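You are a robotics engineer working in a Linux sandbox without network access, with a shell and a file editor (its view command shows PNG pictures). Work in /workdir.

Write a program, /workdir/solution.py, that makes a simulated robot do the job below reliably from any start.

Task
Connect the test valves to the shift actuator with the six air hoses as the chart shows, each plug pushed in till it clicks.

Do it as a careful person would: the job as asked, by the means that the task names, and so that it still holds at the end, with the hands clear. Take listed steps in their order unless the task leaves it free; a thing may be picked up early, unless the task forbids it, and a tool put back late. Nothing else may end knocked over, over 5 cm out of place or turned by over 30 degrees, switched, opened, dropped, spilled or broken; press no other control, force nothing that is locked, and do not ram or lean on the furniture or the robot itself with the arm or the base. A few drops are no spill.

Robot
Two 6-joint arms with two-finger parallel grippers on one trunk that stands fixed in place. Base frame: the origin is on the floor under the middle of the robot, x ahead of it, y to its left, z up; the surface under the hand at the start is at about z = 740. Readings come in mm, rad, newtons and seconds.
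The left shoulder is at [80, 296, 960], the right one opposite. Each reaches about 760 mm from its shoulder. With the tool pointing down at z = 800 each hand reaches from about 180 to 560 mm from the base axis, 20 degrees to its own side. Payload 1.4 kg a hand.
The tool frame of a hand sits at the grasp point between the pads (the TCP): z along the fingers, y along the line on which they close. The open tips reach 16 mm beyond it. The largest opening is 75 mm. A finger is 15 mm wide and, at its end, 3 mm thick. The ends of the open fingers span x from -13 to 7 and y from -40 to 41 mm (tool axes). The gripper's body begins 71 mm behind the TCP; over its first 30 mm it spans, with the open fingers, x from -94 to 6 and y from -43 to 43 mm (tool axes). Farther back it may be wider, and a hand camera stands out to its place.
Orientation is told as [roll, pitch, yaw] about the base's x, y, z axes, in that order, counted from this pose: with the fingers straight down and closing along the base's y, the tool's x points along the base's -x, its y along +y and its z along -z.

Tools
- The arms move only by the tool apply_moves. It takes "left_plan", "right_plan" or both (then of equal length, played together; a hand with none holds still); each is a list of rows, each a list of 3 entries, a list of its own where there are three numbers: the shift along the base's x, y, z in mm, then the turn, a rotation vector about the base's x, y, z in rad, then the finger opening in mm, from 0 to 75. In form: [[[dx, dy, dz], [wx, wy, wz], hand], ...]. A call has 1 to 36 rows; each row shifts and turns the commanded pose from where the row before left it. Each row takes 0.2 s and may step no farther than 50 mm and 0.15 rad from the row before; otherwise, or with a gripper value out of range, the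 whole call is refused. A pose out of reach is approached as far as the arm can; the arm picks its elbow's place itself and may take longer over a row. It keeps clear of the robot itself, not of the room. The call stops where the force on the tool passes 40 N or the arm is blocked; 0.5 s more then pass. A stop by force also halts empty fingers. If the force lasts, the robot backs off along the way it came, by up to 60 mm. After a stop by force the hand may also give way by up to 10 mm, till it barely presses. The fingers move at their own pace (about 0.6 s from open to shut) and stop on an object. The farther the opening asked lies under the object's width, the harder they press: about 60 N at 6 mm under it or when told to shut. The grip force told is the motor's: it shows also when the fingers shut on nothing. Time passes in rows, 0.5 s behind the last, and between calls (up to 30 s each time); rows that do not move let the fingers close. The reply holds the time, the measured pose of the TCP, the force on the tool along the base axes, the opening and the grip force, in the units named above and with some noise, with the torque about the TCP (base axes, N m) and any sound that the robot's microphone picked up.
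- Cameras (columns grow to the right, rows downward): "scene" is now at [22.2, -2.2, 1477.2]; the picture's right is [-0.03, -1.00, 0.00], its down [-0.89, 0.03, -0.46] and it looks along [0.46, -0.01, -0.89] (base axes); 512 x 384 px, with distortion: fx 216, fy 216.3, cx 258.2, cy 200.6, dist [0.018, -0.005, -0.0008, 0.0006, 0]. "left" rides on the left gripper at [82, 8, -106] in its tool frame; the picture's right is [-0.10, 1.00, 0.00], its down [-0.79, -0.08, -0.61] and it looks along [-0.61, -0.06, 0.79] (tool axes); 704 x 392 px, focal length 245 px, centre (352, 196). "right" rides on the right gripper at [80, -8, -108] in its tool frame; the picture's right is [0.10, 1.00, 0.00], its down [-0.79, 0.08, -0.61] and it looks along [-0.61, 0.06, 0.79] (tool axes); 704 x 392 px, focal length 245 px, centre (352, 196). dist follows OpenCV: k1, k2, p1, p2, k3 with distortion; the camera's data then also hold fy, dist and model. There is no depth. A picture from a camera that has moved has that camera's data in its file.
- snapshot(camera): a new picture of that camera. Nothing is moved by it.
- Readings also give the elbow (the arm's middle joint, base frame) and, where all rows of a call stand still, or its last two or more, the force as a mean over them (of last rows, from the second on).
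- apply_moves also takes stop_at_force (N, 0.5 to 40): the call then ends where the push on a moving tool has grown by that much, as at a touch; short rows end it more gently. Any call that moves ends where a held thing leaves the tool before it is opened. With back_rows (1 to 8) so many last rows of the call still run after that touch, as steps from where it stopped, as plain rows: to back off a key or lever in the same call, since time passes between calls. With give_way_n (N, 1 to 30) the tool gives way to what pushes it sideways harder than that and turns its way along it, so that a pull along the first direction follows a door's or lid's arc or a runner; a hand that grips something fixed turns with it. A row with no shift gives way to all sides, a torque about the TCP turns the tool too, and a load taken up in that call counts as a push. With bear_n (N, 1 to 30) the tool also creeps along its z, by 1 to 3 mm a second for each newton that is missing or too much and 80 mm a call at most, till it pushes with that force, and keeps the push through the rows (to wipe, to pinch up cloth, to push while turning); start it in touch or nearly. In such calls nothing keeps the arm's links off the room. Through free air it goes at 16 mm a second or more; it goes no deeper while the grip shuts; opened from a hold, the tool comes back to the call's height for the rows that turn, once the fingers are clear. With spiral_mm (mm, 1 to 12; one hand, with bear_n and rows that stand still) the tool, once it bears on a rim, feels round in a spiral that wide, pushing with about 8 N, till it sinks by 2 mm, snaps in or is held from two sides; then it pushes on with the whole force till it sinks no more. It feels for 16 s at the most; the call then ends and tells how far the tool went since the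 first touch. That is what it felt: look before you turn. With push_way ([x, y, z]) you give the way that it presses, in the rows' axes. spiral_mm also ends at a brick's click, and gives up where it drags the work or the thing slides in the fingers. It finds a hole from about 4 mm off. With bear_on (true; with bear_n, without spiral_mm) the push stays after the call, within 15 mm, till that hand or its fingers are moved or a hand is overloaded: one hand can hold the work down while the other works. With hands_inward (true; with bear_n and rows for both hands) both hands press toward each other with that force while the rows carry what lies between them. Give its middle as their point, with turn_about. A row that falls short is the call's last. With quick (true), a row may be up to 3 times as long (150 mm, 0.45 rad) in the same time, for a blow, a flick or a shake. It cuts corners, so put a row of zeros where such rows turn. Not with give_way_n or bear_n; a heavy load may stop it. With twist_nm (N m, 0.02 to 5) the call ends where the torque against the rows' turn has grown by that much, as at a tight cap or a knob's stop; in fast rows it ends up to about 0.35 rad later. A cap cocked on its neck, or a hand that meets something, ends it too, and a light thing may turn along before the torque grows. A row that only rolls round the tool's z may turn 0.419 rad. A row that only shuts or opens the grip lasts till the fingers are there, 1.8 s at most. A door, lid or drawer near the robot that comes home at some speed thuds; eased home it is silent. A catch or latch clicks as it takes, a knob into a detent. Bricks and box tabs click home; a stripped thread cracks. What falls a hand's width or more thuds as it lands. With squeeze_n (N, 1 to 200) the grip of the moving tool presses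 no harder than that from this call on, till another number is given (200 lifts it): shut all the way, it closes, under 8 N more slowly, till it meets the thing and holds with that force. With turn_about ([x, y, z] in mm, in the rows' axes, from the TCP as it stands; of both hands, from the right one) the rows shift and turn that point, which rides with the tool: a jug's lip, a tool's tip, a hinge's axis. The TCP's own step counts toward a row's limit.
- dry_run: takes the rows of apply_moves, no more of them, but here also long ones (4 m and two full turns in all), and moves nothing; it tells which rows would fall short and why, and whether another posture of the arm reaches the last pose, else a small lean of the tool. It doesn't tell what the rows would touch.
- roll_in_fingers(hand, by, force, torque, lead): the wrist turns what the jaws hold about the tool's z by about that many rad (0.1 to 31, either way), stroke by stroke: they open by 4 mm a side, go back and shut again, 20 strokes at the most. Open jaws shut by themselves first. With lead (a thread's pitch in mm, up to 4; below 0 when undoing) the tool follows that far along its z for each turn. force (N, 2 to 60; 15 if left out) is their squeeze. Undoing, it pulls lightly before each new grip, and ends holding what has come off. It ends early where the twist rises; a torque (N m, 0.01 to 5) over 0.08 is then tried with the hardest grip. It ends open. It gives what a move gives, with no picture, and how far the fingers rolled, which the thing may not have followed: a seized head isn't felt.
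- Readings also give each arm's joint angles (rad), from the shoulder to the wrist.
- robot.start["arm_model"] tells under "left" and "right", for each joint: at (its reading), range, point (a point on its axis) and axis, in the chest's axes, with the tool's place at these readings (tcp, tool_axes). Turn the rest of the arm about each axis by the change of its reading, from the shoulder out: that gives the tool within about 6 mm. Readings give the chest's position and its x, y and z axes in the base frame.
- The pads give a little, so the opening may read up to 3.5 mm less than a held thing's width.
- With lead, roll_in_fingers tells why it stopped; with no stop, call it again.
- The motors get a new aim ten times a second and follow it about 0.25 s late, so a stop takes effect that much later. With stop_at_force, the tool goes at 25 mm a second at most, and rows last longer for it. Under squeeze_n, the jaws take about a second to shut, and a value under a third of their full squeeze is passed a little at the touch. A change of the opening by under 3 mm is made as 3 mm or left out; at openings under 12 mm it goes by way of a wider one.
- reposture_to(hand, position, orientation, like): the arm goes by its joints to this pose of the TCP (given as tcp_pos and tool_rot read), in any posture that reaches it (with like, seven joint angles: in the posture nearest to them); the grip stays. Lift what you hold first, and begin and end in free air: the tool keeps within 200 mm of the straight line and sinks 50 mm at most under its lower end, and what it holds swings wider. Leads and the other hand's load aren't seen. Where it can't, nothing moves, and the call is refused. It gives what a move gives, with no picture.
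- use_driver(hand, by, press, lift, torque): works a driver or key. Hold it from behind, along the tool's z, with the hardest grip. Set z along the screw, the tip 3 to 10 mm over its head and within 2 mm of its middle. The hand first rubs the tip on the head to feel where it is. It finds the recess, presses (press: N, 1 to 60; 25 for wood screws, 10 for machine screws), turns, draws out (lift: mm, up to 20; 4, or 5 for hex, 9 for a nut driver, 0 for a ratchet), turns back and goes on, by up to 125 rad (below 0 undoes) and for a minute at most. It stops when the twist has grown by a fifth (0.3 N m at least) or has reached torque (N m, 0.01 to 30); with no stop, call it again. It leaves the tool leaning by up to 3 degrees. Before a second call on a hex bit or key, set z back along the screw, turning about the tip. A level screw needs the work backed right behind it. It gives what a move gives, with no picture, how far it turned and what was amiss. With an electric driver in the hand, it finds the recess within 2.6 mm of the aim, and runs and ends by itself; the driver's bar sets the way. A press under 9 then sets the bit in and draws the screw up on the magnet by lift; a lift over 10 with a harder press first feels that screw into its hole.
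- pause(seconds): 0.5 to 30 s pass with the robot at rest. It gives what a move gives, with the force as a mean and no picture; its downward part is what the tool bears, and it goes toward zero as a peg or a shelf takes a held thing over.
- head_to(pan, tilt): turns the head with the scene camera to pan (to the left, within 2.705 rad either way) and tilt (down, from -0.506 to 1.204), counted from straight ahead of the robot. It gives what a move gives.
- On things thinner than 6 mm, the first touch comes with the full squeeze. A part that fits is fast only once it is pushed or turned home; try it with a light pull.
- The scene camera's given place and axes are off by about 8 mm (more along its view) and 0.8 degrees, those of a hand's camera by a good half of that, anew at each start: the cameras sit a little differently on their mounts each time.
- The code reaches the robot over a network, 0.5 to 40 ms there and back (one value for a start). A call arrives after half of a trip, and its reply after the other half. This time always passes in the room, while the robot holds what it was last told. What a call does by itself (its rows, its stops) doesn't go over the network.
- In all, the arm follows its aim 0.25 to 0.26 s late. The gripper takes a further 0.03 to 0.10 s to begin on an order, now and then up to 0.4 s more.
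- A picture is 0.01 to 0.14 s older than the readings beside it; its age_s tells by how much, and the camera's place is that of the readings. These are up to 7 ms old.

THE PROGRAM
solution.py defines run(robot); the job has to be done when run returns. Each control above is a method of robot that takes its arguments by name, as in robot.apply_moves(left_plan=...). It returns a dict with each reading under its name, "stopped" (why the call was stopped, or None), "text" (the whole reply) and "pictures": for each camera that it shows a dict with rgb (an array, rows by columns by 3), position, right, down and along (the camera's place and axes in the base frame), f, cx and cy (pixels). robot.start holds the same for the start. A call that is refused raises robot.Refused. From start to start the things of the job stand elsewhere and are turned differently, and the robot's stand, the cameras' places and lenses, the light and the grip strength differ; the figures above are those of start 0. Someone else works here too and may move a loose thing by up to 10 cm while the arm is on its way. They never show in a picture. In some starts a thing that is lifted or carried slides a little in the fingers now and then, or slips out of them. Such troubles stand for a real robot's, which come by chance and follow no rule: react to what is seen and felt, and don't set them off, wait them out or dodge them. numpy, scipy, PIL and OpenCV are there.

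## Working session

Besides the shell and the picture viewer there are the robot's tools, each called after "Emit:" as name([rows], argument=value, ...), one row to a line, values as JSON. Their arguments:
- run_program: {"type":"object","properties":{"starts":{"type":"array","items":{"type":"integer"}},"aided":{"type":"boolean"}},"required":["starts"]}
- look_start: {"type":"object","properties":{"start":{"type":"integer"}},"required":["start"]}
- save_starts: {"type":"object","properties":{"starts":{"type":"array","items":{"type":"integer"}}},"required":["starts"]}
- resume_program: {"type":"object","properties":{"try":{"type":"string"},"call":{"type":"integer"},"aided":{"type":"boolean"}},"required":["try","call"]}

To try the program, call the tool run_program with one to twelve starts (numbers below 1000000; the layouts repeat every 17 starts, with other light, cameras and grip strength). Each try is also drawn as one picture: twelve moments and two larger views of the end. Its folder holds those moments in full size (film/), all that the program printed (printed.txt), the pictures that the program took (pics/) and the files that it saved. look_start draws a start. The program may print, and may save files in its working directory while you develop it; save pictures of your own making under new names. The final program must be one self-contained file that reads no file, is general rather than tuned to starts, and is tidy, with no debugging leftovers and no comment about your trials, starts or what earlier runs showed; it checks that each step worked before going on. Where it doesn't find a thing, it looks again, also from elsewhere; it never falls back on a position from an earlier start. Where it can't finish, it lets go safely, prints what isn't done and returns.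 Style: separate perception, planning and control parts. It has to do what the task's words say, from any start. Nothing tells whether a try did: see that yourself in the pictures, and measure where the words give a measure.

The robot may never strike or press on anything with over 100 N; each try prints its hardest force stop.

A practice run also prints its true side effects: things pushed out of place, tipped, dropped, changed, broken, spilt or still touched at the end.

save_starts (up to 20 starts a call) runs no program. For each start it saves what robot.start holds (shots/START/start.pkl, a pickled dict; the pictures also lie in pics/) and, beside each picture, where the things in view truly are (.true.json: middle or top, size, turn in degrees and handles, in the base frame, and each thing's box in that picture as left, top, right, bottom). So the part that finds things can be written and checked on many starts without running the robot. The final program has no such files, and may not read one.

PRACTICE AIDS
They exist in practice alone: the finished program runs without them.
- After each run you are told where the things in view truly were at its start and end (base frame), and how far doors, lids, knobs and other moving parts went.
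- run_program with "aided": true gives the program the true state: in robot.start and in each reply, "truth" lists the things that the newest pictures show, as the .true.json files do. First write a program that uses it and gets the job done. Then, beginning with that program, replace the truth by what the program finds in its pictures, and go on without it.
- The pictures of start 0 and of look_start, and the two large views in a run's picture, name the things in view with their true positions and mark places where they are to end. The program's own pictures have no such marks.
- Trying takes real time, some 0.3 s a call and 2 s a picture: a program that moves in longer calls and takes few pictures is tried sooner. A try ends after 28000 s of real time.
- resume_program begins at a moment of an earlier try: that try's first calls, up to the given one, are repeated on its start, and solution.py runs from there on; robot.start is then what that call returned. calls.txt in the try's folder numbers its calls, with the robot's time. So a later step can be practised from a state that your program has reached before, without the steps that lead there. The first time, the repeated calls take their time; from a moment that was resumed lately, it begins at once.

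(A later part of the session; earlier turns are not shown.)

```bash
cd /workdir && cat src/d_plan.py
```

```text
# ======================================================================================
# Planning
# ======================================================================================

HOSE_LENGTH = 410.0
PUSHING_PITCH = 0.55


def ramp(value, low, high):
    return min(max((value - low) / (high - low), 0.0), 1.0)


class Grasp(NamedTuple):
    """How the fingers take a plug: raised by `pitch`, and turned from its axis by `skew`, which closing takes out."""
    pitch: float
    skew: float = 0.0
    backward: bool = False

    @property
    def opening(self):
        return 25 + 16 * abs(self.skew)

    def tool(self, plug, back=0.0):
        """The tool pose on the plug, or `back` mm before it."""
        grip = tool_at((-2 - 12 * np.tan(self.pitch), 0, 12), self.pitch) @ pose(point=(0, 0, -back))
        return plug @ pose(turn([0, 0, self.skew + np.pi * self.backward])) @ grip


PUSHING_GRASPS = [Grasp(PUSHING_PITCH, skew) for skew in (0, 0.25, -0.25)]
HOSE_GRASPS = [Grasp(0.0), Grasp(0.0, backward=True)]
CARRYING_GRASPS = [Grasp(PUSHING_PITCH), Grasp(0.3), *HOSE_GRASPS]
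CARRYING_GRASPS += [Grasp(pitch, skew) for skew in (0.25, -0.25, 0.5, -0.5) for pitch in (0.3, 0.0)]
# Points in the fingers and between them; y is in halves of their outer width.
FINGER_HULL = np.array([(x, y, 16 - up) for up in range(0, 90, 6) for x in np.linspace(-13 - 0.69 * up, 7, 5)
                        for y in np.linspace(-1, 1, 5)])


def landings(clutter):
    """Offsets in a plug's frame at which shut fingers can come down past the hoses round it, the best first;
    none where open fingers have room."""
    x, y = PLUG_AROUND[..., 0], PLUG_AROUND[..., 1]

    def blocked(along, across, half_width):
        return clutter[(np.abs(x - along - 2) < 14) & (np.abs(y - across) < half_width)].mean()

    if blocked(0, 0, 19) < 0.02:
        return []
    offsets = [(along, across) for along in (0, 12, -12, 22, -22, 33, -33) for across in (0, 11, -11)]
    return sorted(offsets, key=lambda at: 300 * blocked(*at, 7) + 100 * blocked(at[0], 0, 8) + abs(at[0]) + abs(at[1]))


def flank(clutter):
    """The side of a plug, 1 for its left or -1, against which another hose lies; 0 if there is none."""
    x, y = PLUG_AROUND[..., 0], PLUG_AROUND[..., 1]
    left, right = (clutter[(np.abs(x - 2) < 16) & (np.abs(y - 11 * side) < 5)].mean() for side in (1, -1))
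    return np.sign(left - right) * (abs(left - right) > 0.08)


def overhung(clutter):
    """Whether another hose lies over a plug's stem, so that lifting the plug would scoop it up."""
    x, y = PLUG_AROUND[..., 0], PLUG_AROUND[..., 1]
    return clutter[(np.abs(x - 31) < 19) & (np.abs(y) < 6)].mean() > 0.055


class Place(NamedTuple):
    """Where a plug is, seen from above. A hose is a pair of places."""
    x: float
    y: float
    heading: float = 0.0
    seated: bool = False

    @property
    def frame(self):
        return lying_at(self, self.heading)

    def gap(self, other):
        return math.dist(self[:2], other[:2])


class Move(NamedTuple):
    hose: int
    end: int
    place: Place


# Places for laying a plug aside: close before the faces, inside the bows of fitted hoses, or behind these bows.
REAR_PLACES = [Place(-175, y) for y in range(-360, 361, 60)]
SPARE_PLACES = [Place(-58, y) for y in range(-410, 411, 20)] + REAR_PLACES


@cache
def obstacles(grasp, place):
    """The sockets whose plugs would be in the way of fingers at this place, or None if the rig itself is."""
    x, y, z = carry(grasp.tool(place.frame), FINGER_HULL * [1, grasp.opening / 2 + 5, 1]).T
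    if ((x > 0) & (np.abs(y) < 275) & (z < 72) | (x > -10) & (np.abs(y) < RIG_HALF_WIDTH) & (z < 11)).any():
        return None
    near = y[(x > SEATED_X - 18) & (np.abs(z - SOCKET_Z) < 10)]
    return {socket for socket in SOCKETS if (np.abs(near - socket) < 12).any()}


@cache
def course(hose):
    """Points on the table along which a hose lies: a bow between its plugs that takes up its length."""
    share = np.linspace(0, 1, 46)[:, None]
    weights = np.hstack([(1 - share) ** 3, 3 * share * (1 - share) ** 2, 3 * share ** 2 * (1 - share), share ** 3])
    tails = -np.array([(np.cos(end.heading), np.sin(end.heading)) for end in hose])
    roots = np.array([end[:2] for end in hose]) + 19 * tails
    inward = (roots[::-1] - roots) * 0.25 * ramp(math.dist(*roots), 100, 300)
    bows = weights @ np.array([[roots[0], *(roots + inward + bulge * tails), roots[1]] for bulge in range(20, 300, 14)])
    return bows[np.abs(np.linalg.norm(np.diff(bows, axis=1), axis=2).sum(1) - HOSE_LENGTH).argmin()]


@cache
def covering(hose, place):
    """From 0 to 1, how likely the hose and a plug at this place lie on one another."""
    return ramp(np.linalg.norm(course(hose) - place[:2], axis=1).min(), 40, 15)


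@cache
def crowding(hose, place):
    """From 0 to 1, how much a hose's plugs, and its ends that stand off their sockets, hinder fingers at this place."""
    gaps = [end.gap(place) for end in hose]
    gaps += [np.linalg.norm(part - place[:2], axis=1).min()
             for end, part in zip(hose, (course(hose)[:7], course(hose)[-7:])) if end.seated]
    return ramp(min(gaps), 38, 18)


@cache
def crossings(*pair):
    """For each crossing of two hoses, the share of the way along the one and along the other."""
    one, other = (course(hose)[::3] @ [1, 1j] for hose in pair)

    def straddled(path, points):
        return np.diff((np.diff(path).conj()[:, None] * (points - path[:-1, None])).imag > 0)

    return ((np.argwhere(straddled(one, other) & straddled(other, one).T) + 0.5) / (len(one) - 1)).tolist()


@cache
def encloses(hose, place):
    """Whether a place lies inside the bow of a fitted hose."""
    return cv2.pointPolygonTest(np.float32(course(hose)), (min(place.x, -45.0), place.y), False) > 0


def loose_ends(hose):
    return 2 - hose[0].seated - hose[1].seated


def passes(start, place, other):
    return (start.y - other.y) * (place.y - other.y) < 0


def dragging(hose, start, place, clasped):
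    """The trouble of taking a plug from `start` to `place` while this loose hose lies on its own. A free one is
    dragged along, one that is fitted behind stays, and the loose end of one that is fitted ahead is whipped round,
    which ties a knot if the two hoses are `clasped`, each lying on the other."""
    ahead = 15 if clasped else 8.5
    return next((2 if (end.y - start.y) * (place.y - start.y) < 0 else ahead for end in hose if end.seated), 6)


class Load(NamedTuple):
    """One hose lies on another, at these shares of the way along each."""
    lower: int
    upper: int
    along_lower: float
    along_upper: float

    def distance(self, move):
        return abs((self.along_lower if self.lower == move.hose else self.along_upper) - move.end)


class Layout(NamedTuple):
    """All hoses, their loads, and for each covered plug (hose, end, the hose on it, how likely that is)."""
    hoses: tuple
    covers: frozenset
    loads: frozenset

    @property
    def seats(self):
        return {end.y for hose in self.hoses for end in hose if end.seated}

    def recalling(self, earlier):
        """This layout with the loads of an earlier one that don't show now, though their hoses have hardly moved."""
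        still = {number for number, (now, then) in enumerate(zip(self.hoses, earlier.hoses))
                 if max(map(Place.gap, now, then)) < 35}
        shown = {load[:2] for load in self.loads}
        missing = {load for load in earlier.loads if still.issuperset(load[:2]) and load[:2] not in shown}
        return self._replace(loads=self.loads | missing)

    def ends(self, move):
        """Where the plug of a move is, where it comes to lie as its springy hose turns it, and where its mate is."""
        start, mate, place = self.hoses[move.hose][move.end], self.hoses[move.hose][1 - move.end], move.place
        heading = math.copysign(0.3 * round(3 * ramp(abs(place.y - mate.y), 70, 330)), place.y - mate.y)
        return start, place if place.seated else Place(place.x, place.y, heading), mate

    def _others(self, move):
        return [(number, hose) for number, hose in enumerate(self.hoses) if number != move.hose]

    def hindrance(self, move, place, mate):
        """How hard it is to get the fingers round the plug of a move at this place."""
        return sum(crowding(hose, place) for _, hose in self._others(move)) + ramp(place.gap(mate), 45, 25)

    def _own_loads(self, move):
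        """The loads on and of the hose of a move, from its plug on."""
        return sorted((load for load in self.loads if move.hose in load[:2]), key=lambda load: load.distance(move))

    def _drag(self, move, start, place, mate):
        """How much a move drags or lassoes the loose hoses that cross its own, and how it hooks round fitted ones."""
        drag, hooks, travel = 0.0, 0.0, start.gap(place)
        for rank, load in enumerate(self._own_loads(move)):
            upper, weight = self.hoses[load.upper], 1 - load.distance(move)
            if load.upper == move.hose:
                drag += 0.1 * loose_ends(self.hoses[load.lower]) * ramp(travel, 50, 250)
                continue
            drag += 2 * ramp(weight, 0.2, 0.5) * (not place.seated) + 3 * passes(start, place, mate)
            if loose_ends(upper):
                clasped = any(other[:2] == (load.upper, load.lower) for other in self.loads)
                drag += dragging(upper, start, place, clasped) * ramp(weight * (travel + 40), 20, 110)
                drag += 8 * (rank == 0 and any(passes(start, place, end) for end in upper if not end.seated))
            else:
                hooked = encloses(upper, start) != encloses(upper, place)
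                hooks += 0.06 * weight + hooked * (0.1 + 0.8 * ramp(place.gap(mate), 260, 340))
        return drag, hooks

    def _trouble(self, move):
        start, place, mate = self.ends(move)
        span, (trouble, snags) = place.gap(mate), self._drag(move, start, place, mate)
        snags += self.hindrance(move, start, mate) + sum(cover[3] for cover in self.covers if cover[:2] == move[:2])
        trouble += 3.3 * snags / (1 + 0.5 * snags)
        if not place.seated:
            trouble += 1 + 3 * self.hindrance(move, place, mate)
            trouble += sum(covering(hose, place) for _, hose in self._others(move))
            trouble += 10 * ramp(span, 330, 380) + 10 * ramp(start.gap(place), 45, 25)
            trouble += ramp(place.x, -60, -170) * (0.3 + 3 * ramp(abs(place.y - mate.y), 220, 100))
        if passes(start, place, mate):
            trouble += 0.4 if mate.seated else 3
        if not mate.seated:
            trouble += ramp(span, 120, 400) + ramp(span, 60, 30)
        return trouble

    def after(self, move):
        """The trouble that a move makes, and the layout that follows. The hose is lifted up to the first one that
        lies on it, comes to lie on the others, and turns or draws its other plug along."""
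        number, (start, place, mate) = move.hose, self.ends(move)
        side = math.copysign(1, mate.y - place.y)
        if not mate.seated and place.gap(mate) > 370:
            mate = Place(-100, place.y + 355 * side, 1.3 * side)
        elif not mate.seated and place.gap(mate) > 220:
            mate = Place(mate.x, mate.y, 0.8 * side)
        hose = (mate, place) if move.end else (place, mate)
        covers = {cover for cover in self.covers if cover[2] != number and cover[:2] != move[:2]}
        loads = set(self.loads)
        if start.gap(place) > 120:
            loads.difference_update(takewhile(lambda load: load.upper == number, self._own_loads(move)))
        for other, ends in self._others(move):
            lasting = sum(load[:2] in ((number, other), (other, number)) for load in loads)
            spots = sorted(crossings(hose, ends), reverse=not move.end)
            loads.update(Load(other, number, below, above) for above, below in spots[lasting:])
            covers.update((other, end, number, covering(hose, plug))
                          for end, plug in enumerate(ends) if not plug.seated and covering(hose, plug))
        hoses = self.hoses[:number] + (hose,) + self.hoses[number + 1:]
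        loads = frozenset(load for load in loads if loose_ends(hoses[load.lower]))
        return self._trouble(move), Layout(hoses, frozenset(covers), loads)


@dataclass
class Step:
    """One plug is taken up and brought to `target`: into a socket, or else to a better place on the table.
    Should it not get there, it is laid down at `refuge`. Where there is a `hold`, the plug is drawn along
    by its hose, and that point of the hose is what goes to `target`."""
    sighting: Sighting
    hand: str
    grasp: Grasp
    target: np.ndarray
    refuge: np.ndarray | None = None
    socket: float | None = None
    over_mate: bool = False
    misses: int = 0
    hold: np.ndarray | None = None


class Reach:
    """Tells which hand can make a move, and how."""

    def __init__(self, arms):
        self.arms, self.failures = arms, Counter()

    @cache
    def _gets_to(self, hand, grasp, place):
        return all(self.arms[hand].reaches(grasp.tool(place.frame, back)) for back in (0, 55))

    def takes(self, hand, grasp, place, seats):
        blocking = obstacles(grasp, place)
        return blocking is not None and blocking.isdisjoint(seats) and self._gets_to(hand, grasp, place)

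    @cache
    def roll(self, hand, socket):
        """How far this hand has to lean over to push a plug into the socket, or None if it can't."""
        rolls = (-SIDE[hand] * roll for roll in (0.0, 0.15, 0.3))
        return next((roll for roll in rolls
                     if self.arms[hand].reaches(Grasp(PUSHING_PITCH).tool(seated_at(socket, roll)), 0.95)), None)

    def _ways(self, hand, start, place, seats):
        """The grasps with which this hand can make a move, the usual ones first, and how awkward each is."""
        if not place.seated:
            for grasp in CARRYING_GRASPS:
                if self.takes(hand, grasp, start, seats) and self.takes(hand, grasp._replace(skew=0.0), place, seats):
                    yield abs(grasp.skew), grasp
        elif (roll := self.roll(hand, place.y)) is not None:
            for grasp in PUSHING_GRASPS:
                if self.takes(hand, grasp, start, seats):
                    yield 2 * abs(grasp.skew) + 1.5 * abs(roll) + 0.6 * self.failures[hand, place.y], grasp

    def way(self, start, place, seats):
        """How awkward a move is for the better hand, that hand, and its grasp, which is None if neither can do it."""
        ways = []
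        for hand in HANDS:
            cost, grasp = next(self._ways(hand, start, place, seats), (20.0, None))
            ways.append((cost + 0.002 * max(0, -SIDE[hand] * start.y, -SIDE[hand] * place.y), hand, grasp))
        return min(ways)

    def pull(self, sighting, holds, place, mate, seats):
        """How awkward it is to draw a plug toward a place by the first of these holds that serves, and that step."""
        points, way = sighting.trail.points @ [1, 1j], complex(*place[:2]) - complex(*sighting.plug[:2, 3])
        for awkwardness, at in holds:
            here, along = points[at], points[at - 6] - points[at + 6]
            there = complex(*place[:2]) + (at + 18) * way / abs(way)
            hold, swing = Place(here.real, here.imag, np.angle(along)), np.clip(np.angle(-way / along), -1, 1)
            for share, turning in product((1, 0.75, 0.5), (swing, 0)):
                end = here + share * (there - here)
                goal = Place(end.real, end.imag, hold.heading + turning)
                if mate.seated and goal.gap(mate) > HOSE_LENGTH - at - 10:
                    continue
                for hand, grasp in product(HANDS[::1 if hold.y > 0 else -1], HOSE_GRASPS):
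                    if self.takes(hand, grasp, hold, seats) and self.takes(hand, grasp, goal, seats):
                        return awkwardness + 1 - share, Step(sighting, hand, grasp, goal.frame, hold=hold.frame)
        return None


class Planner:
    """Finds an order in which upper hoses go first and no fitted hose comes to cover a loose plug,
    with few plugs laid aside on the way."""

    ROUNDS = 600

    def __init__(self, chart, arms):
        self.chart, self.reach, self.chance = chart, Reach(arms), random.Random(0)
        self.plan, self.move, self.misses, self.laid = [], None, Counter(), Counter()
        self.layout, self.stuck, self.pulls, self.tried_holds = None, {}, {}, []

    def _effort(self, layout, move):
        start, place, mate = layout.ends(move)
        if start.seated:
            return np.inf
        if (start, move.place) in self.pulls:
            return 0.5 + self.pulls[start, move.place][0]
        again = 0 if place.seated else 0.7 * self.laid[move[:2]]
        again += self.misses[move[:2]] * min(layout.hindrance(move, start, mate), 2)
        return again + self.stuck.get(start, 0) + self.reach.way(start, place, layout.seats)[0]

    def _cost(self, layout, plan, limit, known):
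        """The trouble that a whole plan makes; counting ends once it passes `limit`."""
        cost = 0.4 * (self.misses[plan[0][:2]] > 0)
        for move in plan:
            if (layout, move) not in known:
                trouble, result = layout.after(move)
                known[layout, move] = trouble + self._effort(layout, move), result
            trouble, layout = known[layout, move]
            cost += trouble
            if cost > limit:
                break
        return cost

    def _varied(self, plan):
        """The plan with one move put elsewhere, a plug laid aside more, less or differently, or two ends swapped."""
        plan, choose, kind = list(plan), self.chance.choice, self.chance.random()
        index = choose(range(len(plan)))
        move = plan[index]
        if kind < 0.35:
            plan.insert(choose(range(len(plan))), plan.pop(index))
        elif kind < 0.45:
            own = [other for other in plan if other.hose == move.hose]
            plan = [other for other in plan if other.hose != move.hose]
            if kind < 0.4 and len({other.end for other in own}) == 2:
                own = [other._replace(end=1 - other.end) for other in own if other.place.seated]
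                self.chance.shuffle(own)
            index = choose((index, choose(range(len(plan) + 1))))
            plan[index:index] = own
        elif move.place.seated:
            plan.insert(choose(range(index + 1)), move._replace(place=choose(SPARE_PLACES)))
        else:
            plan[index:index + 1] = [move._replace(place=choose(SPARE_PLACES))] * (kind < 0.8)
        return plan

    def _improved(self, layout, plan, known):
        """The cheapest plan that is met with while this one is varied, at first freely, then more and more strictly."""
        best = cost, plan = self._cost(layout, plan, np.inf, known), plan
        for slack in np.geomspace(0.8, 0.05, self.ROUNDS * len(plan)):
            trial, limit = self._varied(plan), cost + slack * self.chance.expovariate(1)
            if (trial_cost := self._cost(layout, trial, limit, known)) < limit:
                cost, plan = trial_cost, trial
                best = min(best, (cost, plan))
        return best

    def _survey(self, loose, seated):
        """The layout, the sighting for each loose (hose, end), and the moves that bring these straight to sockets."""
        hoses, sightings, moves, colours = [], {}, [], list(self.chart)
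        for number, (colour, sockets) in enumerate(self.chart.items()):
            own = sorted((sighting for sighting in loose if sighting.colour == colour), key=lambda s: -s.plug[1, 3])
            free = [y for y in sockets if y not in seated]
            if len(own) == 1:
                free.sort(key=lambda y: abs(y - own[0].plug[1, 3]))
            places = {y: Place(SEATED_X, y, 0, True) for y in sockets}
            for y, sighting in zip(free, own):
                moves.append(Move(number, sockets.index(y), places[y]))
                sightings[moves[-1][:2]] = sighting
                places[y] = Place(*sighting.plug[:2, 3].round().tolist(), round(heading_of(sighting.plug), 2))
            places.update({y: Place(-250, places[sum(sockets) - y].y + math.copysign(80, y)) for y in free[len(own):]})
            hoses.append(tuple(places.values()))
        covers = {(*end, colours.index(sighting.cover), 1.0) for end, sighting in sightings.items() if sighting.cover}
        return Layout(tuple(hoses), frozenset(covers), frozenset(self._loads(sightings))), sightings, moves

    def _loads(self, sightings):
        def along(hose, point):
            gaps = {end: np.linalg.norm(sighting.trail.points - point, axis=1)
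                    for (number, end), sighting in sightings.items() if number == hose}
            shares = [(gap.argmin(), abs(end - gap.argmin() / HOSE_LENGTH))
                      for end, gap in gaps.items() if gap.min() < 10]
            return min(shares, default=(0, 0.5))[1]

        for (lower, end), sighting in sightings.items():
            for at, colour in sighting.trail.loads:
                if at < HOSE_LENGTH / (1.9 if (lower, 1 - end) in sightings else 1):
                    upper = list(self.chart).index(colour)
                    yield Load(lower, upper, abs(end - at / HOSE_LENGTH), along(upper, sighting.trail.points[int(at)]))

    def _holds(self, layout, trail):
        """How awkward it is to take a hose at the points of its trail, and these points. The first ones lie behind
        the bows of the fitted hoses, have room for the fingers, have not been tried yet and are near to the plug."""
        def awkwardness(at):
            spot = Place(*(trail.points[at].round() + [12, 0]))
            enclosed = any(encloses(hose, spot) for hose in layout.hoses if not loose_ends(hose))
            tries = sum(math.dist(trail.points[at], hold[:2, 3]) < 20 for hold in self.tried_holds)
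            return 3 * (enclosed + ramp(trail.room[at], 18, 4) + tries) + at / 300

        return sorted((awkwardness(at), at) for at in range(20, min(len(trail.room) - 6, 260), 8) if trail.room[at])

    def _find_stuck(self, layout, sightings):
        """Notes the plugs that are hidden, boxed in or missed again and again, and how they can be drawn out."""
        self.stuck, self.pulls = {}, {}
        for (number, end), sighting in sightings.items():
            start, mate, misses = layout.hoses[number][end], layout.hoses[number][1 - end], self.misses[number, end]
            boxed = not any(self.reach.takes(*way, start, layout.seats) for way in product(HANDS, CARRYING_GRASPS))
            if boxed or not sighting.score or misses % 3 == 2:
                self.stuck[start], holds = 10 + 4 * misses, self._holds(layout, sighting.trail)
                self.pulls.update({(start, place): pull for place in REAR_PLACES if 60 < start.gap(place) < 300
                                   and (pull := self.reach.pull(sighting, holds, place, mate, layout.seats))})
                note("stuck", sighting.colour, start, "boxed" * boxed, len(self.pulls))  #dev

    def _refuge(self, layout, move, hand):
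        """The best place near its socket for a plug that doesn't go in."""
        fitted = layout.after(move)[1]
        spares = sorted((move._replace(place=place) for place in SPARE_PLACES),
                        key=lambda spare: fitted.after(spare)[0] + abs(spare.place.y - move.place.y) / 60)
        places = (fitted.ends(spare)[1] for spare in spares)
        return next((place.frame for place in places
                     if self.reach.takes(hand, Grasp(PUSHING_PITCH), place, layout.seats)), None)

    def _step(self, layout, move, sighting):
        start, place, mate = layout.ends(move)
        _, hand, grasp = self.reach.way(start, place, layout.seats)
        if (start, move.place) in self.pulls:
            return self.pulls[start, move.place][1]
        if not (grasp and sighting.score):
            return None
        step = Step(sighting, hand, grasp, place.frame,
                    over_mate=passes(start, place, mate), misses=self.misses[move[:2]])
        if place.seated:
            step.socket, step.refuge = place.y, self._refuge(layout, move, hand)
            step.target = seated_at(place.y, self.reach.roll(hand, place.y))
        return step

    def _finishing(self, sighting):
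        """The step that pushes home a plug which stands in its socket."""
        socket, self.move = sighting.socket, None
        hand = min(HANDS, key=lambda hand: (self.reach.roll(hand, socket) is None, -SIDE[hand] * socket))
        seat = seated_at(socket, self.reach.roll(hand, socket) or 0)
        return Step(sighting, hand, Grasp(PUSHING_PITCH), seat, socket=socket)

    def next_step(self, loose, seated):
        """The first step of the best plan for these plugs that are not home yet, or None if there is none."""
        for sighting in loose:
            if sighting.socket is not None:
                return self._finishing(sighting)
        layout, sightings, direct = self._survey(loose, seated)
        if not direct:
            return None
        self.layout = layout = layout.recalling(self.layout or layout)
        self._find_stuck(layout, sightings)
        direct.sort(key=lambda move: abs(move.place.y - layout.hoses[move.hose][move.end].y))
        kept = [move if move[:2] in sightings else move._replace(end=1 - move.end) for move in self.plan]
        fits = {move.place for move in kept if move.place.seated} == {move.place for move in direct}
        drafts, known = [kept, direct] if fits else [direct] * 3, {}
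        _, self.plan = min(self._improved(layout, plan, known) for plan in drafts)
        note("plan", float(_), " ".join(f"{list(self.chart)[n][0].upper()}{'lr'[e]}{'' if p.seated else '~' if p.x > -100 else '_'}{p.y:.0f}" for n, e, p in self.plan), "|", " ".join(f"{list(self.chart)[l][0]}<{list(self.chart)[u][0]}{s:.1f}/{t:.1f}" for l, u, s, t in sorted(layout.loads)))  #dev
        for self.move in self.plan:
            if step := self._step(layout, self.move, sightings[self.move[:2]]):
                return step
        return None

    def record(self, step, taken, done):
        """Notes whether the plug of the last step was taken, and whether it got where it should."""
        if step.hold is not None:
            self.tried_holds.append(step.hold)
        if self.move:
            self.misses[self.move[:2]] = 0 if taken else self.misses[self.move[:2]] + 1
            self.laid[self.move[:2]] += done
        if done:
            self.plan = [move for move in self.plan
                         if move is not self.move and not (move.place.seated and move.place.y == step.socket)]
        elif taken:
            self.reach.failures[step.hand, step.socket] += 1
```

View /workdir/v/m867a.png

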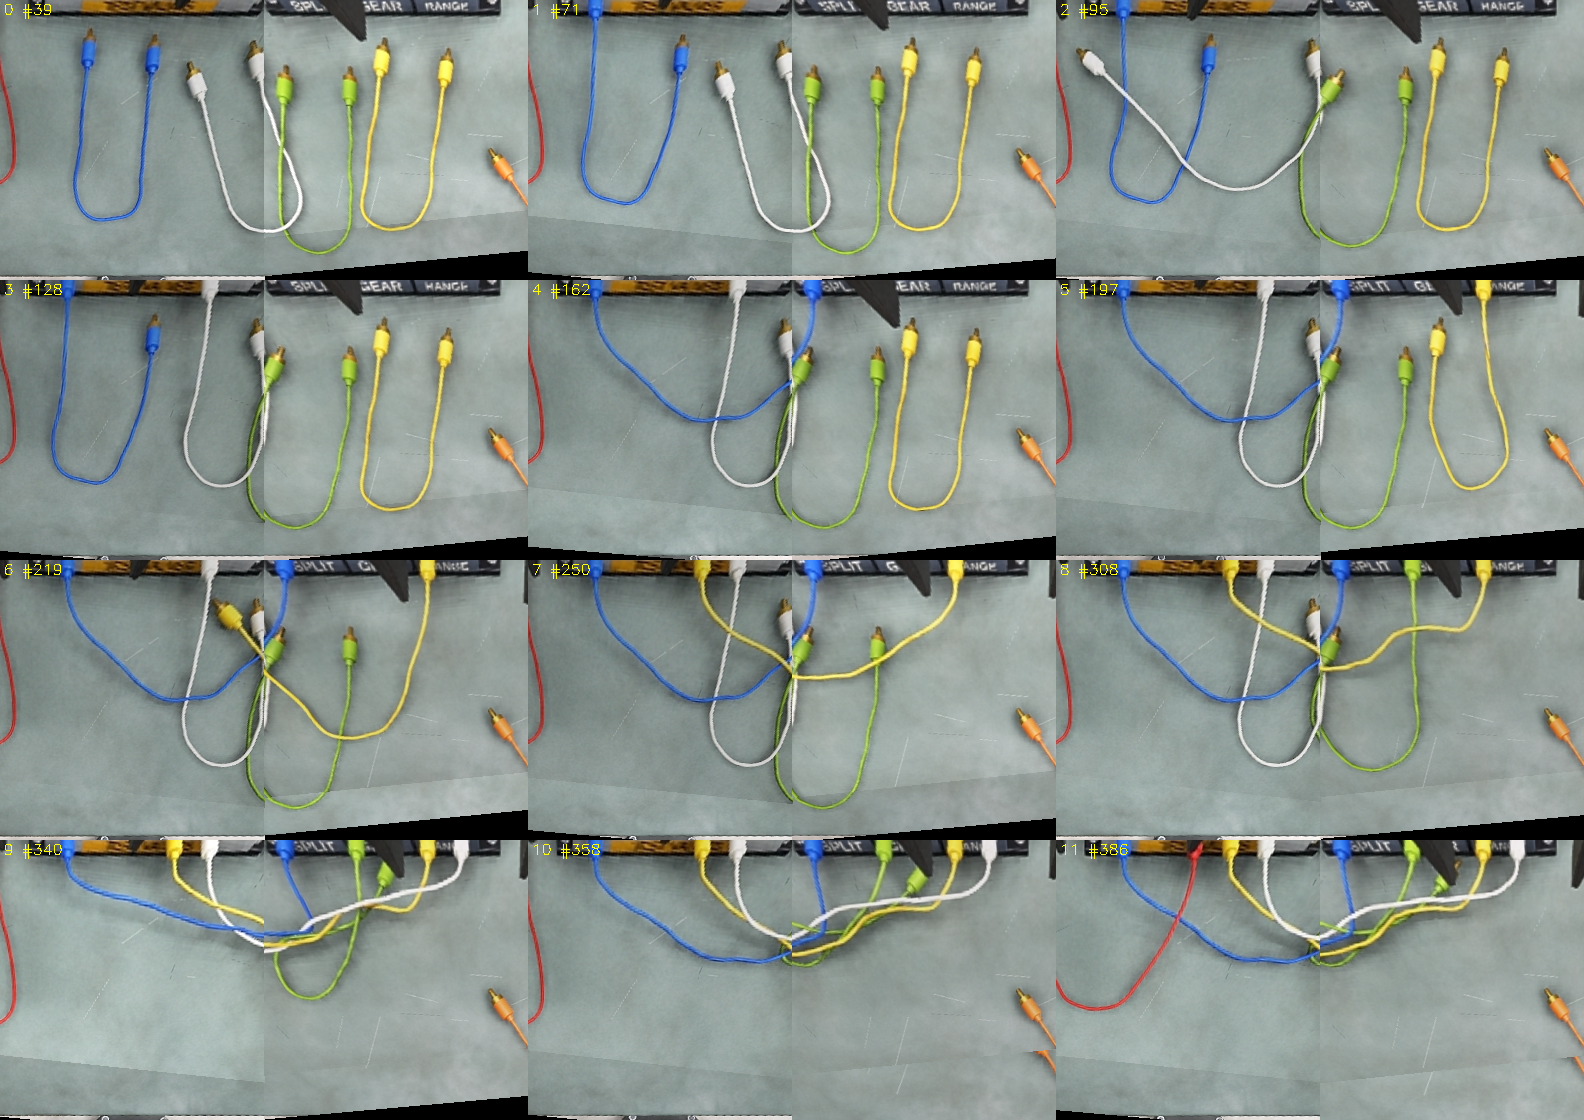

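View /workdir/v/m867b.png

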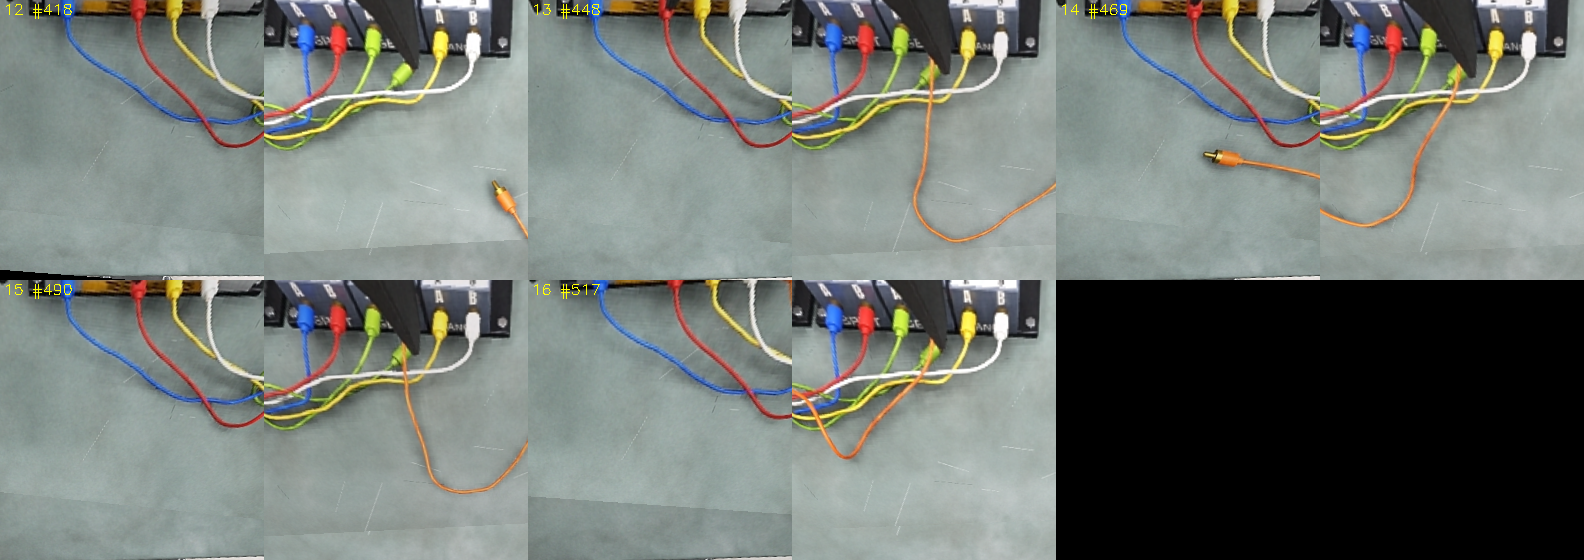

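```bash
cd /workdir && cat dev/t90.py; ls dev; cat src/c_trail.py; cat src/f_hand.py
```

```text
import sys, json, glob, os
sys.path.insert(0,'/workdir')
from solution import *
from PIL import Image
RIG0=pose(np.eye(3),(525,0,740))
T=FaceTracker()
def load(f):
    d=json.load(open(f)); d['rgb']=np.array(Image.open(f.replace('.json','.png')).convert('RGB')); return Picture(d)
def sight(f):
    p=load(f); exp=inverse(RIG0)@p.camera
    fix=T.locate(p,exp,False)
    return PlugSight(p,fix.camera if fix else exp), fix
if __name__=='__main__':
    s,fix=sight('runs/046_start856/pics/477_right.json'); print(fix and fix.marks, s.camera[:3,3])
    for g in s.find_lying('green'):
        c=s.clutter('green',g.plug); print(g.plug[:3,3],heading_of(g.plug),g.score,g.cover,landings(c)[:3],overhung(c),flank(c))
        print(np.flatnonzero(c[20:29].any(0))-50)
all0_0.pkl
all0_1.pkl
avg.npy
ba0.py
base.py
build.py
charts.pkl
chk.py
crop.py
cyc.pkl
devhead.py
ed.py
exp_push.py
exp_script.py
face0.py
face1.py
face2.py
fin_e.py
fin_m.py
fin_n.py
fin_s.py
final_est.pkl
final_views.pkl
held.pkl
held.py
held2.pkl
held3.pkl
ins.py
kin0.py
kin1.py
kin2.py
l15.pkl
mem.txt
mkcyc.py
mkheld.py
mkheld2.py
mkheld3.py
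mkset.py
mont.py
plan_sim.py
pp.py
r56.npy
seat.py
seq.py
set.pkl
solution_final_040.py
solution_final_046.py
solution_final_049.py
solution_final_050.py
src_015
src_016
src_024
src_026
src_029
src_031
src_034
src_037
src_038
src_040
src_045
src_046
src_049
src_050
src_pre_tidy
stats.py
steps.py
steps_old.py
strip.py
sum.py
t1.py
t10.py
t11.py
t12.py
t13.py
t14.py
t15.py
t16.py
t17.py
t18.py
t19.py
t2.py
t20.py
t21.py
t22.py
t23.py
t24.py
t25.py
t26.py
t27.py
t28.py
t3.py
t30.py
t31.py
t32.py
t33.py
t34.py
t35.py
t36.py
t4.py
t40.py
t41.py
t42.py
t43.py
t44.py
t45.py
t46.py
t47.py
t48.py
t49.py
t5.py
t50.py
t51.py
t52.py
t53.py
t54.py
t55.py
t56.py
t57.py
t58.py
t59.py
t6.py
t60.py
t61.py
t62.py
t63.py
t64.py
t65.py
t66.py
t67.py
t68.py
t69.py
t7.py
t70.py
t71.py
t72.py
t73.py
t74.py
t75.py
t76.py
t77.py
t78.py
t79.py
t8.py
t80.py
t81.py
t82.py
t83.py
t9.py
t90.py
t91.py
t92.py
t93.py
t94.py
tips.pkl
tr.py
trouble.py
util.py
v.py
views.pkl
views2.pkl
x1.py
x1b.py
x2b.py
x2s.py
x3.py
x4.py
x5.py
x6.py
x7.py
x8.py
x9.py
x_resume.py
zoom.py


class Overview:
    """The table as seen from above, put together from the pictures of both hands. Points are complex numbers."""

    CELL, CORNER, STRIDE = 1.5, -380 - 540j, 4
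    POINTS = grid(np.arange(CORNER.real, 120, CELL), np.arange(CORNER.imag, 540, CELL), 3)
    BENDS = np.linspace(-0.45, 0.45, 7)

    def __init__(self, sights):
        self.maps = {colour: np.zeros(self.POINTS.shape[:2], np.float32) for colour in COLOURS}
        for sight in sights:
            eye, pixels = sight.camera[:3, 3], sight.picture.pixels(self.POINTS, sight.camera)
            shown = sight.picture.holds(pixels) & (self.POINTS[..., 1] * eye[1] >= 0) & ~behind_blocks(eye, self.POINTS)
            for colour in COLOURS:
                self.maps[colour][shown] = sample(sight.maps[colour], pixels)[shown]
        self.maps["white"][self.POINTS[..., 0] < TABLE_EDGE + 12] = 0

    def _at(self, image, points):
        cells = (np.atleast_2d(points) - self.CORNER) / self.CELL
        return sample(image, np.stack([cells.real, cells.imag], -1)).reshape(np.shape(points))

    def _lines(self, colour):
        """The map of a colour without its broad patches."""
        disc = cv2.getStructuringElement(cv2.MORPH_ELLIPSE, (9, 9))
        return cv2.GaussianBlur(cv2.morphologyEx(self.maps[colour], cv2.MORPH_TOPHAT, disc), (0, 0), 0.7)

    def _follow(self, colour, start, headings=np.linspace(-np.pi, np.pi, 24)):
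        """The smooth path from a point that keeps best to the lines of a colour and never meets itself."""
        lines, paths, merits = self._lines(colour), np.full((len(headings), 1), start), np.zeros(len(headings))
        best = 0.0, paths[0]
        for _ in range(420 // self.STRIDE):
            turned = headings[:, None] + self.BENDS
            points = paths[:, -1:] + self.STRIDE * np.exp(1j * turned)
            gains = (merits[:, None] + self._at(lines, points) - 0.15 - 2.5 * self.BENDS ** 2).ravel()
            order, points, turned = np.argsort(-gains), points.ravel(), turned.ravel()
            cells = np.c_[points.real / 2.5, points.imag / 2.5, turned / 0.3][order].round() @ [1e6, 1e3, 1]
            kept = order[np.sort(np.unique(cells, return_index=True)[1])[:300]]
            paths, headings = np.c_[paths[kept // len(self.BENDS)], points[kept]], turned[kept]
            merits = gains[kept] - (np.abs(paths[:, :-4] - paths[:, -1:]) < 5).any(1)
            best = max(best, (merits.max(), paths[merits.argmax()]), key=lambda found: found[0])
        return best[1]

    def _surveyed(self, colour, path):
        points = np.interp(np.arange(0, len(path), 1 / self.STRIDE), range(len(path)), path)
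        own, others = self._at(self.maps[colour], points), [other for other in COLOURS if other != colour]
        loads = []
        for other in others:
            above = np.maximum(self._at(self.maps[other], points) - own - 0.2, 0) * (own < 0.4)
            spans = ndimage.find_objects(ndimage.label(ndimage.maximum_filter1d(above, 9))[0])
            loads += [((span.start + span.stop) / 2, other) for span, in spans if above[span].sum() > 1]
        foreign = np.max([self.maps[other] for other in others], 0) - cv2.dilate(self.maps[colour], np.ones((3, 3)))
        room = np.float32(ndimage.distance_transform_edt(foreign < 0.4)) * self.CELL
        bare = ndimage.uniform_filter1d(own, 15) > 0.3
        return Trail(np.c_[points.real, points.imag], loads, self._at(room, points) * bare)

    def trail(self, sighting):
        tail, backward = carry(sighting.plug, [-18, 0, 0]), heading_of(sighting.plug) + np.pi + self.BENDS
        return self._surveyed(sighting.colour, self._follow(sighting.colour, complex(*tail[:2]), backward))

    def hidden_plug(self, colour, mates):
        """The plug at that end of a hose which is farther from its plugs that show, or None if the hose doesn't."""
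        lines = self._lines(colour)
        seed = complex(*cv2.minMaxLoc(lines * cv2.blur(lines, (21, 21)))[3]) * self.CELL + self.CORNER
        path = self._follow(colour, self._follow(colour, seed)[-1])
        if len(path) < 15:
            return None
        path = max(path, path[::-1], key=lambda way: sum(abs(way[0] - complex(*mate[:2, 3])) for mate in mates))
        heading = np.angle(path[0] - path[3])
        middle = path[0] + 15 * np.exp(1j * heading)
        return Sighting(colour, lying_at((middle.real, middle.imag), heading), 0.0, trail=self._surveyed(colour, path))


class Hand(Arm):
    """An arm that handles plugs. `held` is the pose of the plug in its fingers, in the tool frame."""

    # Lookouts of the left hand, as point and pitch.
    REAR, HIGH, NEAR = ((-250, 240, 270), 0.0), ((-210, 270, 265), 0.15), ((-130, 160, 225), 0.05)
    ASIDE, LOW, CLOSE = ((-170, 450, 245), 0.1), ((-150, 160, 150), 0.45), ((-115, 205, 130), 0.42)
    # For each try at a socket: how far beside and above the hole the tip is aimed, and the least tilt that is believed.
    TRIES = (((0, 0), 0.1), ((0, 0.6), 0.08), ((0, -1.0), 0.05),
             ((1.1, 0.5), 0.05), ((-1.1, 0.5), 0.0), ((0, 1.8), 0.0))

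    def __init__(self, robot, hand, tracker):
        super().__init__(robot, hand, tracker)
        self.colour, self.held, self.gripped = None, None, None
        self.tilts, self.least_tilt = [], 0.0

    @property
    def plug(self):
        return self.tool @ self.held

    def go_to(self, point, pitch, yaw=0.0):
        """Goes to a pose that is given as for the left hand."""
        tool = tool_at(np.multiply(point, (1, SIDE[self.hand], 1)), pitch, yaw * SIDE[self.hand])
        if apart(self.tool, tool) > 25:
            self.move(tool, pace=48)

    def calibrate(self):
        """Looks at the socket faces from several sides to learn where the hand truly is,
        and at the fingers, also with the bare table behind them, to learn how its camera sits."""
        pictures = []
        for view in (((-115, 190, 190), 0.15), ((-65, 250, 130), 0.6, -0.3), ((-65, 120, 120), 0.6, 0.1),
                     self.LOW, ((-90, 200, 150), 0.4, -0.2)):
            self.go_to(*view)
            pictures.append(self.look().picture)
            if len(self.calibration.views) >= 3:
                break
        self.go_to(*self.REAR)
        mount = find_mount(self.hand, [*pictures, self.look(fix=False).picture])
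        if mount is not None:
            self.calibration.rough_mount = mount
        self.look()
        if len(self.calibration.views) < 2:
            raise Halted("the sockets don't show")

    def _find_again(self, sighting, grasp, misses):
        """The plug as seen from close above it, and the clutter round it."""
        above = grasp._replace(pitch=min(grasp.pitch, 0.25)).tool(sighting.plug)
        views = (shifted(above, y=SIDE[self.hand] * aside, z=77) for aside in (0, 40, 80))
        self.move(next(filter(self.reaches, views), grasp.tool(sighting.plug, 55)), pace=48)
        sight = self.look()
        if sighting.socket is None:
            seen = sight.find_lying(sighting.colour, sighting.plug[:3, 3])
        else:
            seen = filter(None, [sight.in_socket(sighting.colour, sighting.socket)])
        nearest = min(seen, key=lambda other: apart(other.plug, sighting.plug), default=None)
        if nearest is None or apart(nearest.plug, sighting.plug) > 25:
            if misses < 2:
                raise Halted("the plug is no longer where it was")
            nearest = sighting
        clutter = sight.clutter(sighting.colour, nearest.plug) & (sighting.socket is None)
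        note("hover", float(nearest.score), "cover", nearest.cover, landings(clutter)[:3], flank(clutter), step_between(sighting.plug, nearest.plug) * DEG, self.error(sighting.colour, nearest.plug))  #dev
        return nearest, clutter

    def _aim_at_plug(self, sighting, grasp):
        """The plug as seen from right before the fingers, which tells its height beside them best."""
        if sighting.cover or not grasp.pitch:
            return sighting.plug
        sight = self.look(fix=self.fix is not None)
        score, plug, _ = sight.close_up(sighting.colour, sighting.plug, (8, 9), (0.1, 4, 4))
        note("near", float(score), step_between(sighting.plug, plug) * DEG, self.error(sighting.colour, plug), "tool", step_between(grasp.tool(plug, 26), self.tool) * DEG)  #dev
        return shifted(sighting.plug, *step_between(sighting.plug, plug)[:3]) if score > 0.45 else sighting.plug

    def _part_hoses(self, plug, grasp, along, across):
        """Brings the shut fingers down off the plug's middle, then over its axis, and parts the hoses by opening."""
        opening, self.opening = self.opening, 0
        landing, over = (plug @ pose(point=(along, y, 0)) for y in (across, 0))
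        self.move(grasp.tool(landing, 60), pace=20)
        self.move(grasp.tool(landing, 19), *[grasp.tool(over, 19)] * bool(across), pace=10)
        self.grip(opening)

    def _descend(self, plug, grasp, along):
        """Takes the open fingers down `along` mm ahead of their place on the plug, and slides them there."""
        grip, landing = grasp.tool(plug), plug @ pose(point=(along, 0, 0))
        self.move(grasp.tool(landing, 14), grasp.tool(landing), *[grip] * bool(along), pace=8)
        if self.tool[2, 3] > grip[2, 3] + 1.5 or apart(self.tool, grip) > 4:
            self.move(grip, free=False)
        note("down", along, step_between(np.eye(4), inverse(grip) @ self.tool) * DEG)  #dev
        if self.tool[2, 3] > grip[2, 3] + 5:
            raise Halted("something is in the fingers' way")

    def _poise(self, sighting, grasp, misses):
        """Brings the open fingers right before a plug. Returns its pose, how far ahead of their place on it
        they have to come down, the side against which another hose lies, and whether one lies over its front."""
        sighting, clutter = self._find_again(sighting, grasp, misses)
        along = 0
        if offsets := landings(clutter):
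            along, across = offsets[misses % len(offsets)]
            self._part_hoses(sighting.plug, grasp, along, across)
        else:
            self.move(grasp.tool(sighting.plug, 55), grasp.tool(sighting.plug, 26), pace=20)
        side = 0 if sighting.cover else flank(clutter)
        return self._aim_at_plug(sighting, grasp), along, side, along < 0 or overhung(clutter)

    def _draw_aside(self, plug, grasp, along, across):
        """Nips the plug above a hose that lies against it, and moves it off that hose. Returns its new pose."""
        moved = plug @ pose(point=(0, across, 0))
        self._descend(shifted(plug, z=3), grasp, along)
        self.grip(12)
        self.move(grasp.tool(shifted(moved, z=3)), pace=6)
        self.grip(grasp.opening)
        self.move(grasp.tool(moved, 45), pace=15)
        return moved

    def pick(self, sighting, grasp, misses):
        """Takes a plug, and slides it out from under a hose that lies over its front.
        After misses the fingers come down at other places in turn."""
        self.opening = grasp.opening
        plug, along, side, under = self._poise(sighting, grasp, misses)
        if side:
            moved = self._draw_aside(plug, grasp, along, -11 * side)
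            plug, along, _, under = self._poise(replace(sighting, plug=moved), grasp, misses)
        self._descend(plug, grasp, along)
        self.grip(0)
        note("width", self.width)  #dev
        if not 13 < self.width < 16.5:
            raise Halted("the fingers did not close on the plug alone")
        self.colour, self.tilts, self.least_tilt = sighting.colour, [], self.TRIES[0][1]
        self.held = self.gripped = self._centred(inverse(self.tool) @ plug)
        if under:
            note("slide out")  #dev
            way = (pose(point=(-25, 0, 3)), pose(turn([0, min(grasp.pitch, 0.25), 0]), (-50, 0, 11)))
            self.move(*(self._holding(self.plug @ back) for back in way), pace=12, free=False)

    def pull(self, colour, grasp, hold, target):
        """Takes a hose where it lies bare, with the fingertips on the table, and draws it to `target`."""
        self.opening = grasp.opening
        self.move(grasp.tool(hold, 120), grasp.tool(hold, 55), pace=48)
        hold = self.look().hose_at(colour, hold)
        if hold is None:
            raise Halted("the hose is no longer where it was")
        self.move(grasp.tool(hold, 15), grasp.tool(hold, -5), pace=10, free=False)
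        self.grip(0)
        note("hose", self.width, self.tool[2, 3] - 16, self.force)  #dev
        if not 0.5 < self.width < 9:
            raise Halted("the fingers did not close on the hose")
        self.move(grasp.tool(hold, 15), grasp.tool(target, 15), grasp.tool(target, 2), pace=15, free=False)
        self.let_go()

    @staticmethod
    def _centred(held):
        """The pose that closed fingers give a plug: midway between them and square to their faces."""
        axis = unit(held[:3, 0] * [1, 0, 1])
        across = np.array([0, np.sign(held[1, 1]), 0])
        return pose(np.array([axis, across, np.cross(axis, across)]).T, held[:3, 3] * [1, 0, 1])

    def _watch(self, learn=True):
        """Looks how the plug sits in the fingers and returns where its tip is. A tilt is believed
        if the last pictures agree on it."""
        sight, expected, spread = self.look(learn), self.tool @ self.gripped, (2, 4, 0.8)
        self.tilts.append(sight.close_up(self.colour, expected, (6, 16), spread, np.arange(-0.16, 0.41, 0.08))[2])
        tilt = np.median(self.tilts[-5:])
        score, plug, _ = sight.close_up(self.colour, expected, (6, 16), spread, [tilt * (abs(tilt) > self.least_tilt)])
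        note("held", float(score), "tip", carry(plug, [31, 0, 0]), "axis", plug[1:3, 0] * 57.3, "grip", (inverse(plug) @ self.tool)[:3, 3], self.error(self.colour, plug), "F", self.force, self.width, self.clicks, "free", np.array([self.tilts[-1], tilt]) * 57.3)  #dev
        if self.width < 13 or score < 0.4:
            raise Halted("the plug has slipped in the fingers")
        self.held = inverse(self.tool) @ plug
        return carry(plug, [PLUG_TIP, 0, 0])

    def _depth(self, seat, learn=False):
        """How deep the stem seems to be in the socket."""
        tip = self._watch(learn)
        return tip[0] if math.dist(tip[1:], seat[1:3, 3]) < 4 else min(tip[0], 0)

    def _holding(self, plug):
        """The tool pose that gives the held plug this pose, rolled as the fingers have it."""
        axis = self.held[:3, 0]
        across = unit([0, np.sign(self.held[1, 1]), 0] - axis * axis[1] * np.sign(self.held[1, 1]))
        return plug @ inverse(pose(np.array([axis, across, np.cross(axis, across)]).T, self.held[:3, 3]))

    def _carry(self, end, over_mate=False):
        """Brings the plug to a pose from above. It goes low, so that its hose lifts no other one,
        but high over the other end of its own hose, which else would loop."""
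        start, height = self.plug, 170 if over_mate else 66
        step = step_between(start, end)
        way = [nudged(start, share * step) for share in (0, 0.45, 0.9)]
        for plug, z in zip(way, (height, height, min(height, 110))):
            plug[:3, 3] = min(plug[0, 3], -65), plug[1, 3], z
        self.move(*map(self._holding, [*way, end]), pace=28)
        if apart(self.plug, end) > 55:
            raise Halted("the hose is caught and would tear")

    def lay_down(self, spot, over_mate=False):
        self._carry(shifted(spot, z=12), over_mate)
        self.move(self._holding(shifted(spot, z=2)), pace=8, free=False)
        self.let_go()

    def let_go(self):
        """Opens just enough to clear the plug, and wider on the way up, lest it stay wedged across the fingers."""
        self.held, back = None, -10 if self.tool[0, 3] > -100 else 0
        self.grip(28)
        self.move(shifted(self.tool, x=back, z=25), pace=25)
        self.opening = 45
        self.move(shifted(self.tool, x=back, z=35), pace=25)

    def give_up(self, refuge):
        """Frees the hand. A plug that is still held outside a socket is laid down: at `refuge`, if that is near."""
        with suppress(Halted):
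            if self.held is not None and self.width > 10 and not self.clicks and self.plug[0, 3] < -PLUG_TIP:
                x, y = self.plug[:2, 3]
                near = refuge is not None and apart(self.plug, refuge) < 170
                return self.lay_down(refuge if near else lying_at((min(x, -58), y), heading_of(self.plug)))
        with suppress(Halted):
            self.let_go()

    def bring_before(self, seat, over_mate):
        self._carry(shifted(seat, x=-STEM - 16, z=8), over_mate)

    def _enter(self, seat, offset):
        """Leads the tip along the camera's line of sight to the hole, where an error in depth does no harm,
        and pushes lightly. Returns how deep the stem seems to be in."""
        touching = shifted(seat, -STEM, *offset)
        hole = carry(touching, [PLUG_TIP, 0, 0])
        sight = unit(hole - (self._holding(touching) @ self.calibration.mount)[:3, 3])
        for _ in range(3):
            self.approach(self._holding(shifted(touching, *(-4.5 * sight))), sight)
            miss = np.cross(hole - self._watch(), sight)
            if np.linalg.norm(miss) < 1.3 and abs(self.plug[2, 0]) < 0.06:
                break
        way_in = [self._holding(shifted(touching, *way)) for way in (sight, 1.5 * sight + [3, 0, 0])]
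        self.move(*way_in, pace=2, free=False)
        note("touch", offset, miss, carry(self.plug, [31, 0, 0]))  #dev
        self.press(self._holding(shifted(seat, -3)), hole, (3, 6, 8, 8))
        return self._depth(seat)

    def _push_home(self, seat, depth):
        """Pushes firmly and eases off again, with the plug level, then with its tail raised and lowered,
        till it clicks or turns out not to be in the hole."""
        hole = carry(seat, [PLUG_TIP - STEM, 0, 0])
        for tilt in (0.0, 0.04, -0.04):
            goal = shifted(seat, max(-2, depth + 4 - STEM))
            tool = self._holding(goal @ pose(turn([0, tilt, 0]), (0, 0, tilt * (PLUG_TIP - STEM))))
            with suppress(Halted):
                self.press(tool, hole, (12, 16, 19, 22, 24, 26, 26, 22, 18, 14, 10, 5, 0))
            note("pushed", tilt, self.force, self.clicks)  #dev
            if self.clicks or (depth := self._depth(seat)) < 4.5:
                break

    def push_back(self, seat):
        """Pushes home again a plug that its hose has tugged out a little, and lets go."""
        self._push_home(seat, self._depth(seat, learn=True))
        self.let_go()

    def _draw_out(self, seat):
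        hole = carry(seat, [PLUG_TIP - STEM, 0, 0])
        self.press(self._holding(shifted(seat, -STEM - 6)), hole, (0, -3, -6, -6, -3, 0))
        self.move(self._holding(shifted(seat, -STEM - 10)), pace=4)

    def plug_in(self, seat):
        """Brings the held plug home, from before its socket or from part way in, and lets go. Every other try ends
        with a firm push even if the stem doesn't seem to be in. A plug that can't be drawn out again is home."""
        depth = self._depth(seat, learn=True)
        for number, (offset, self.least_tilt) in enumerate(self.TRIES):
            if depth < 2.5:
                depth = self._enter(seat, offset)
            if not self.clicks and (depth >= 2.5 or number % 2):
                self._push_home(seat, depth)
                if not self.clicks:
                    self._draw_out(seat)
                    depth = self._depth(seat, learn=True)
            if depth > 9 and not self.clicks:
                self._push_home(seat, depth)
            if depth > 9 or self.clicks:
                return self.let_go()
        raise Halted("the plug did not go in")

    def error(self, colour, plug):  #dev
        true = true_plugs(self.truth, colour)  #dev
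        return step_between(min(true, key=lambda t: apart(t, plug)), plug) * DEG if true else None  #dev
```

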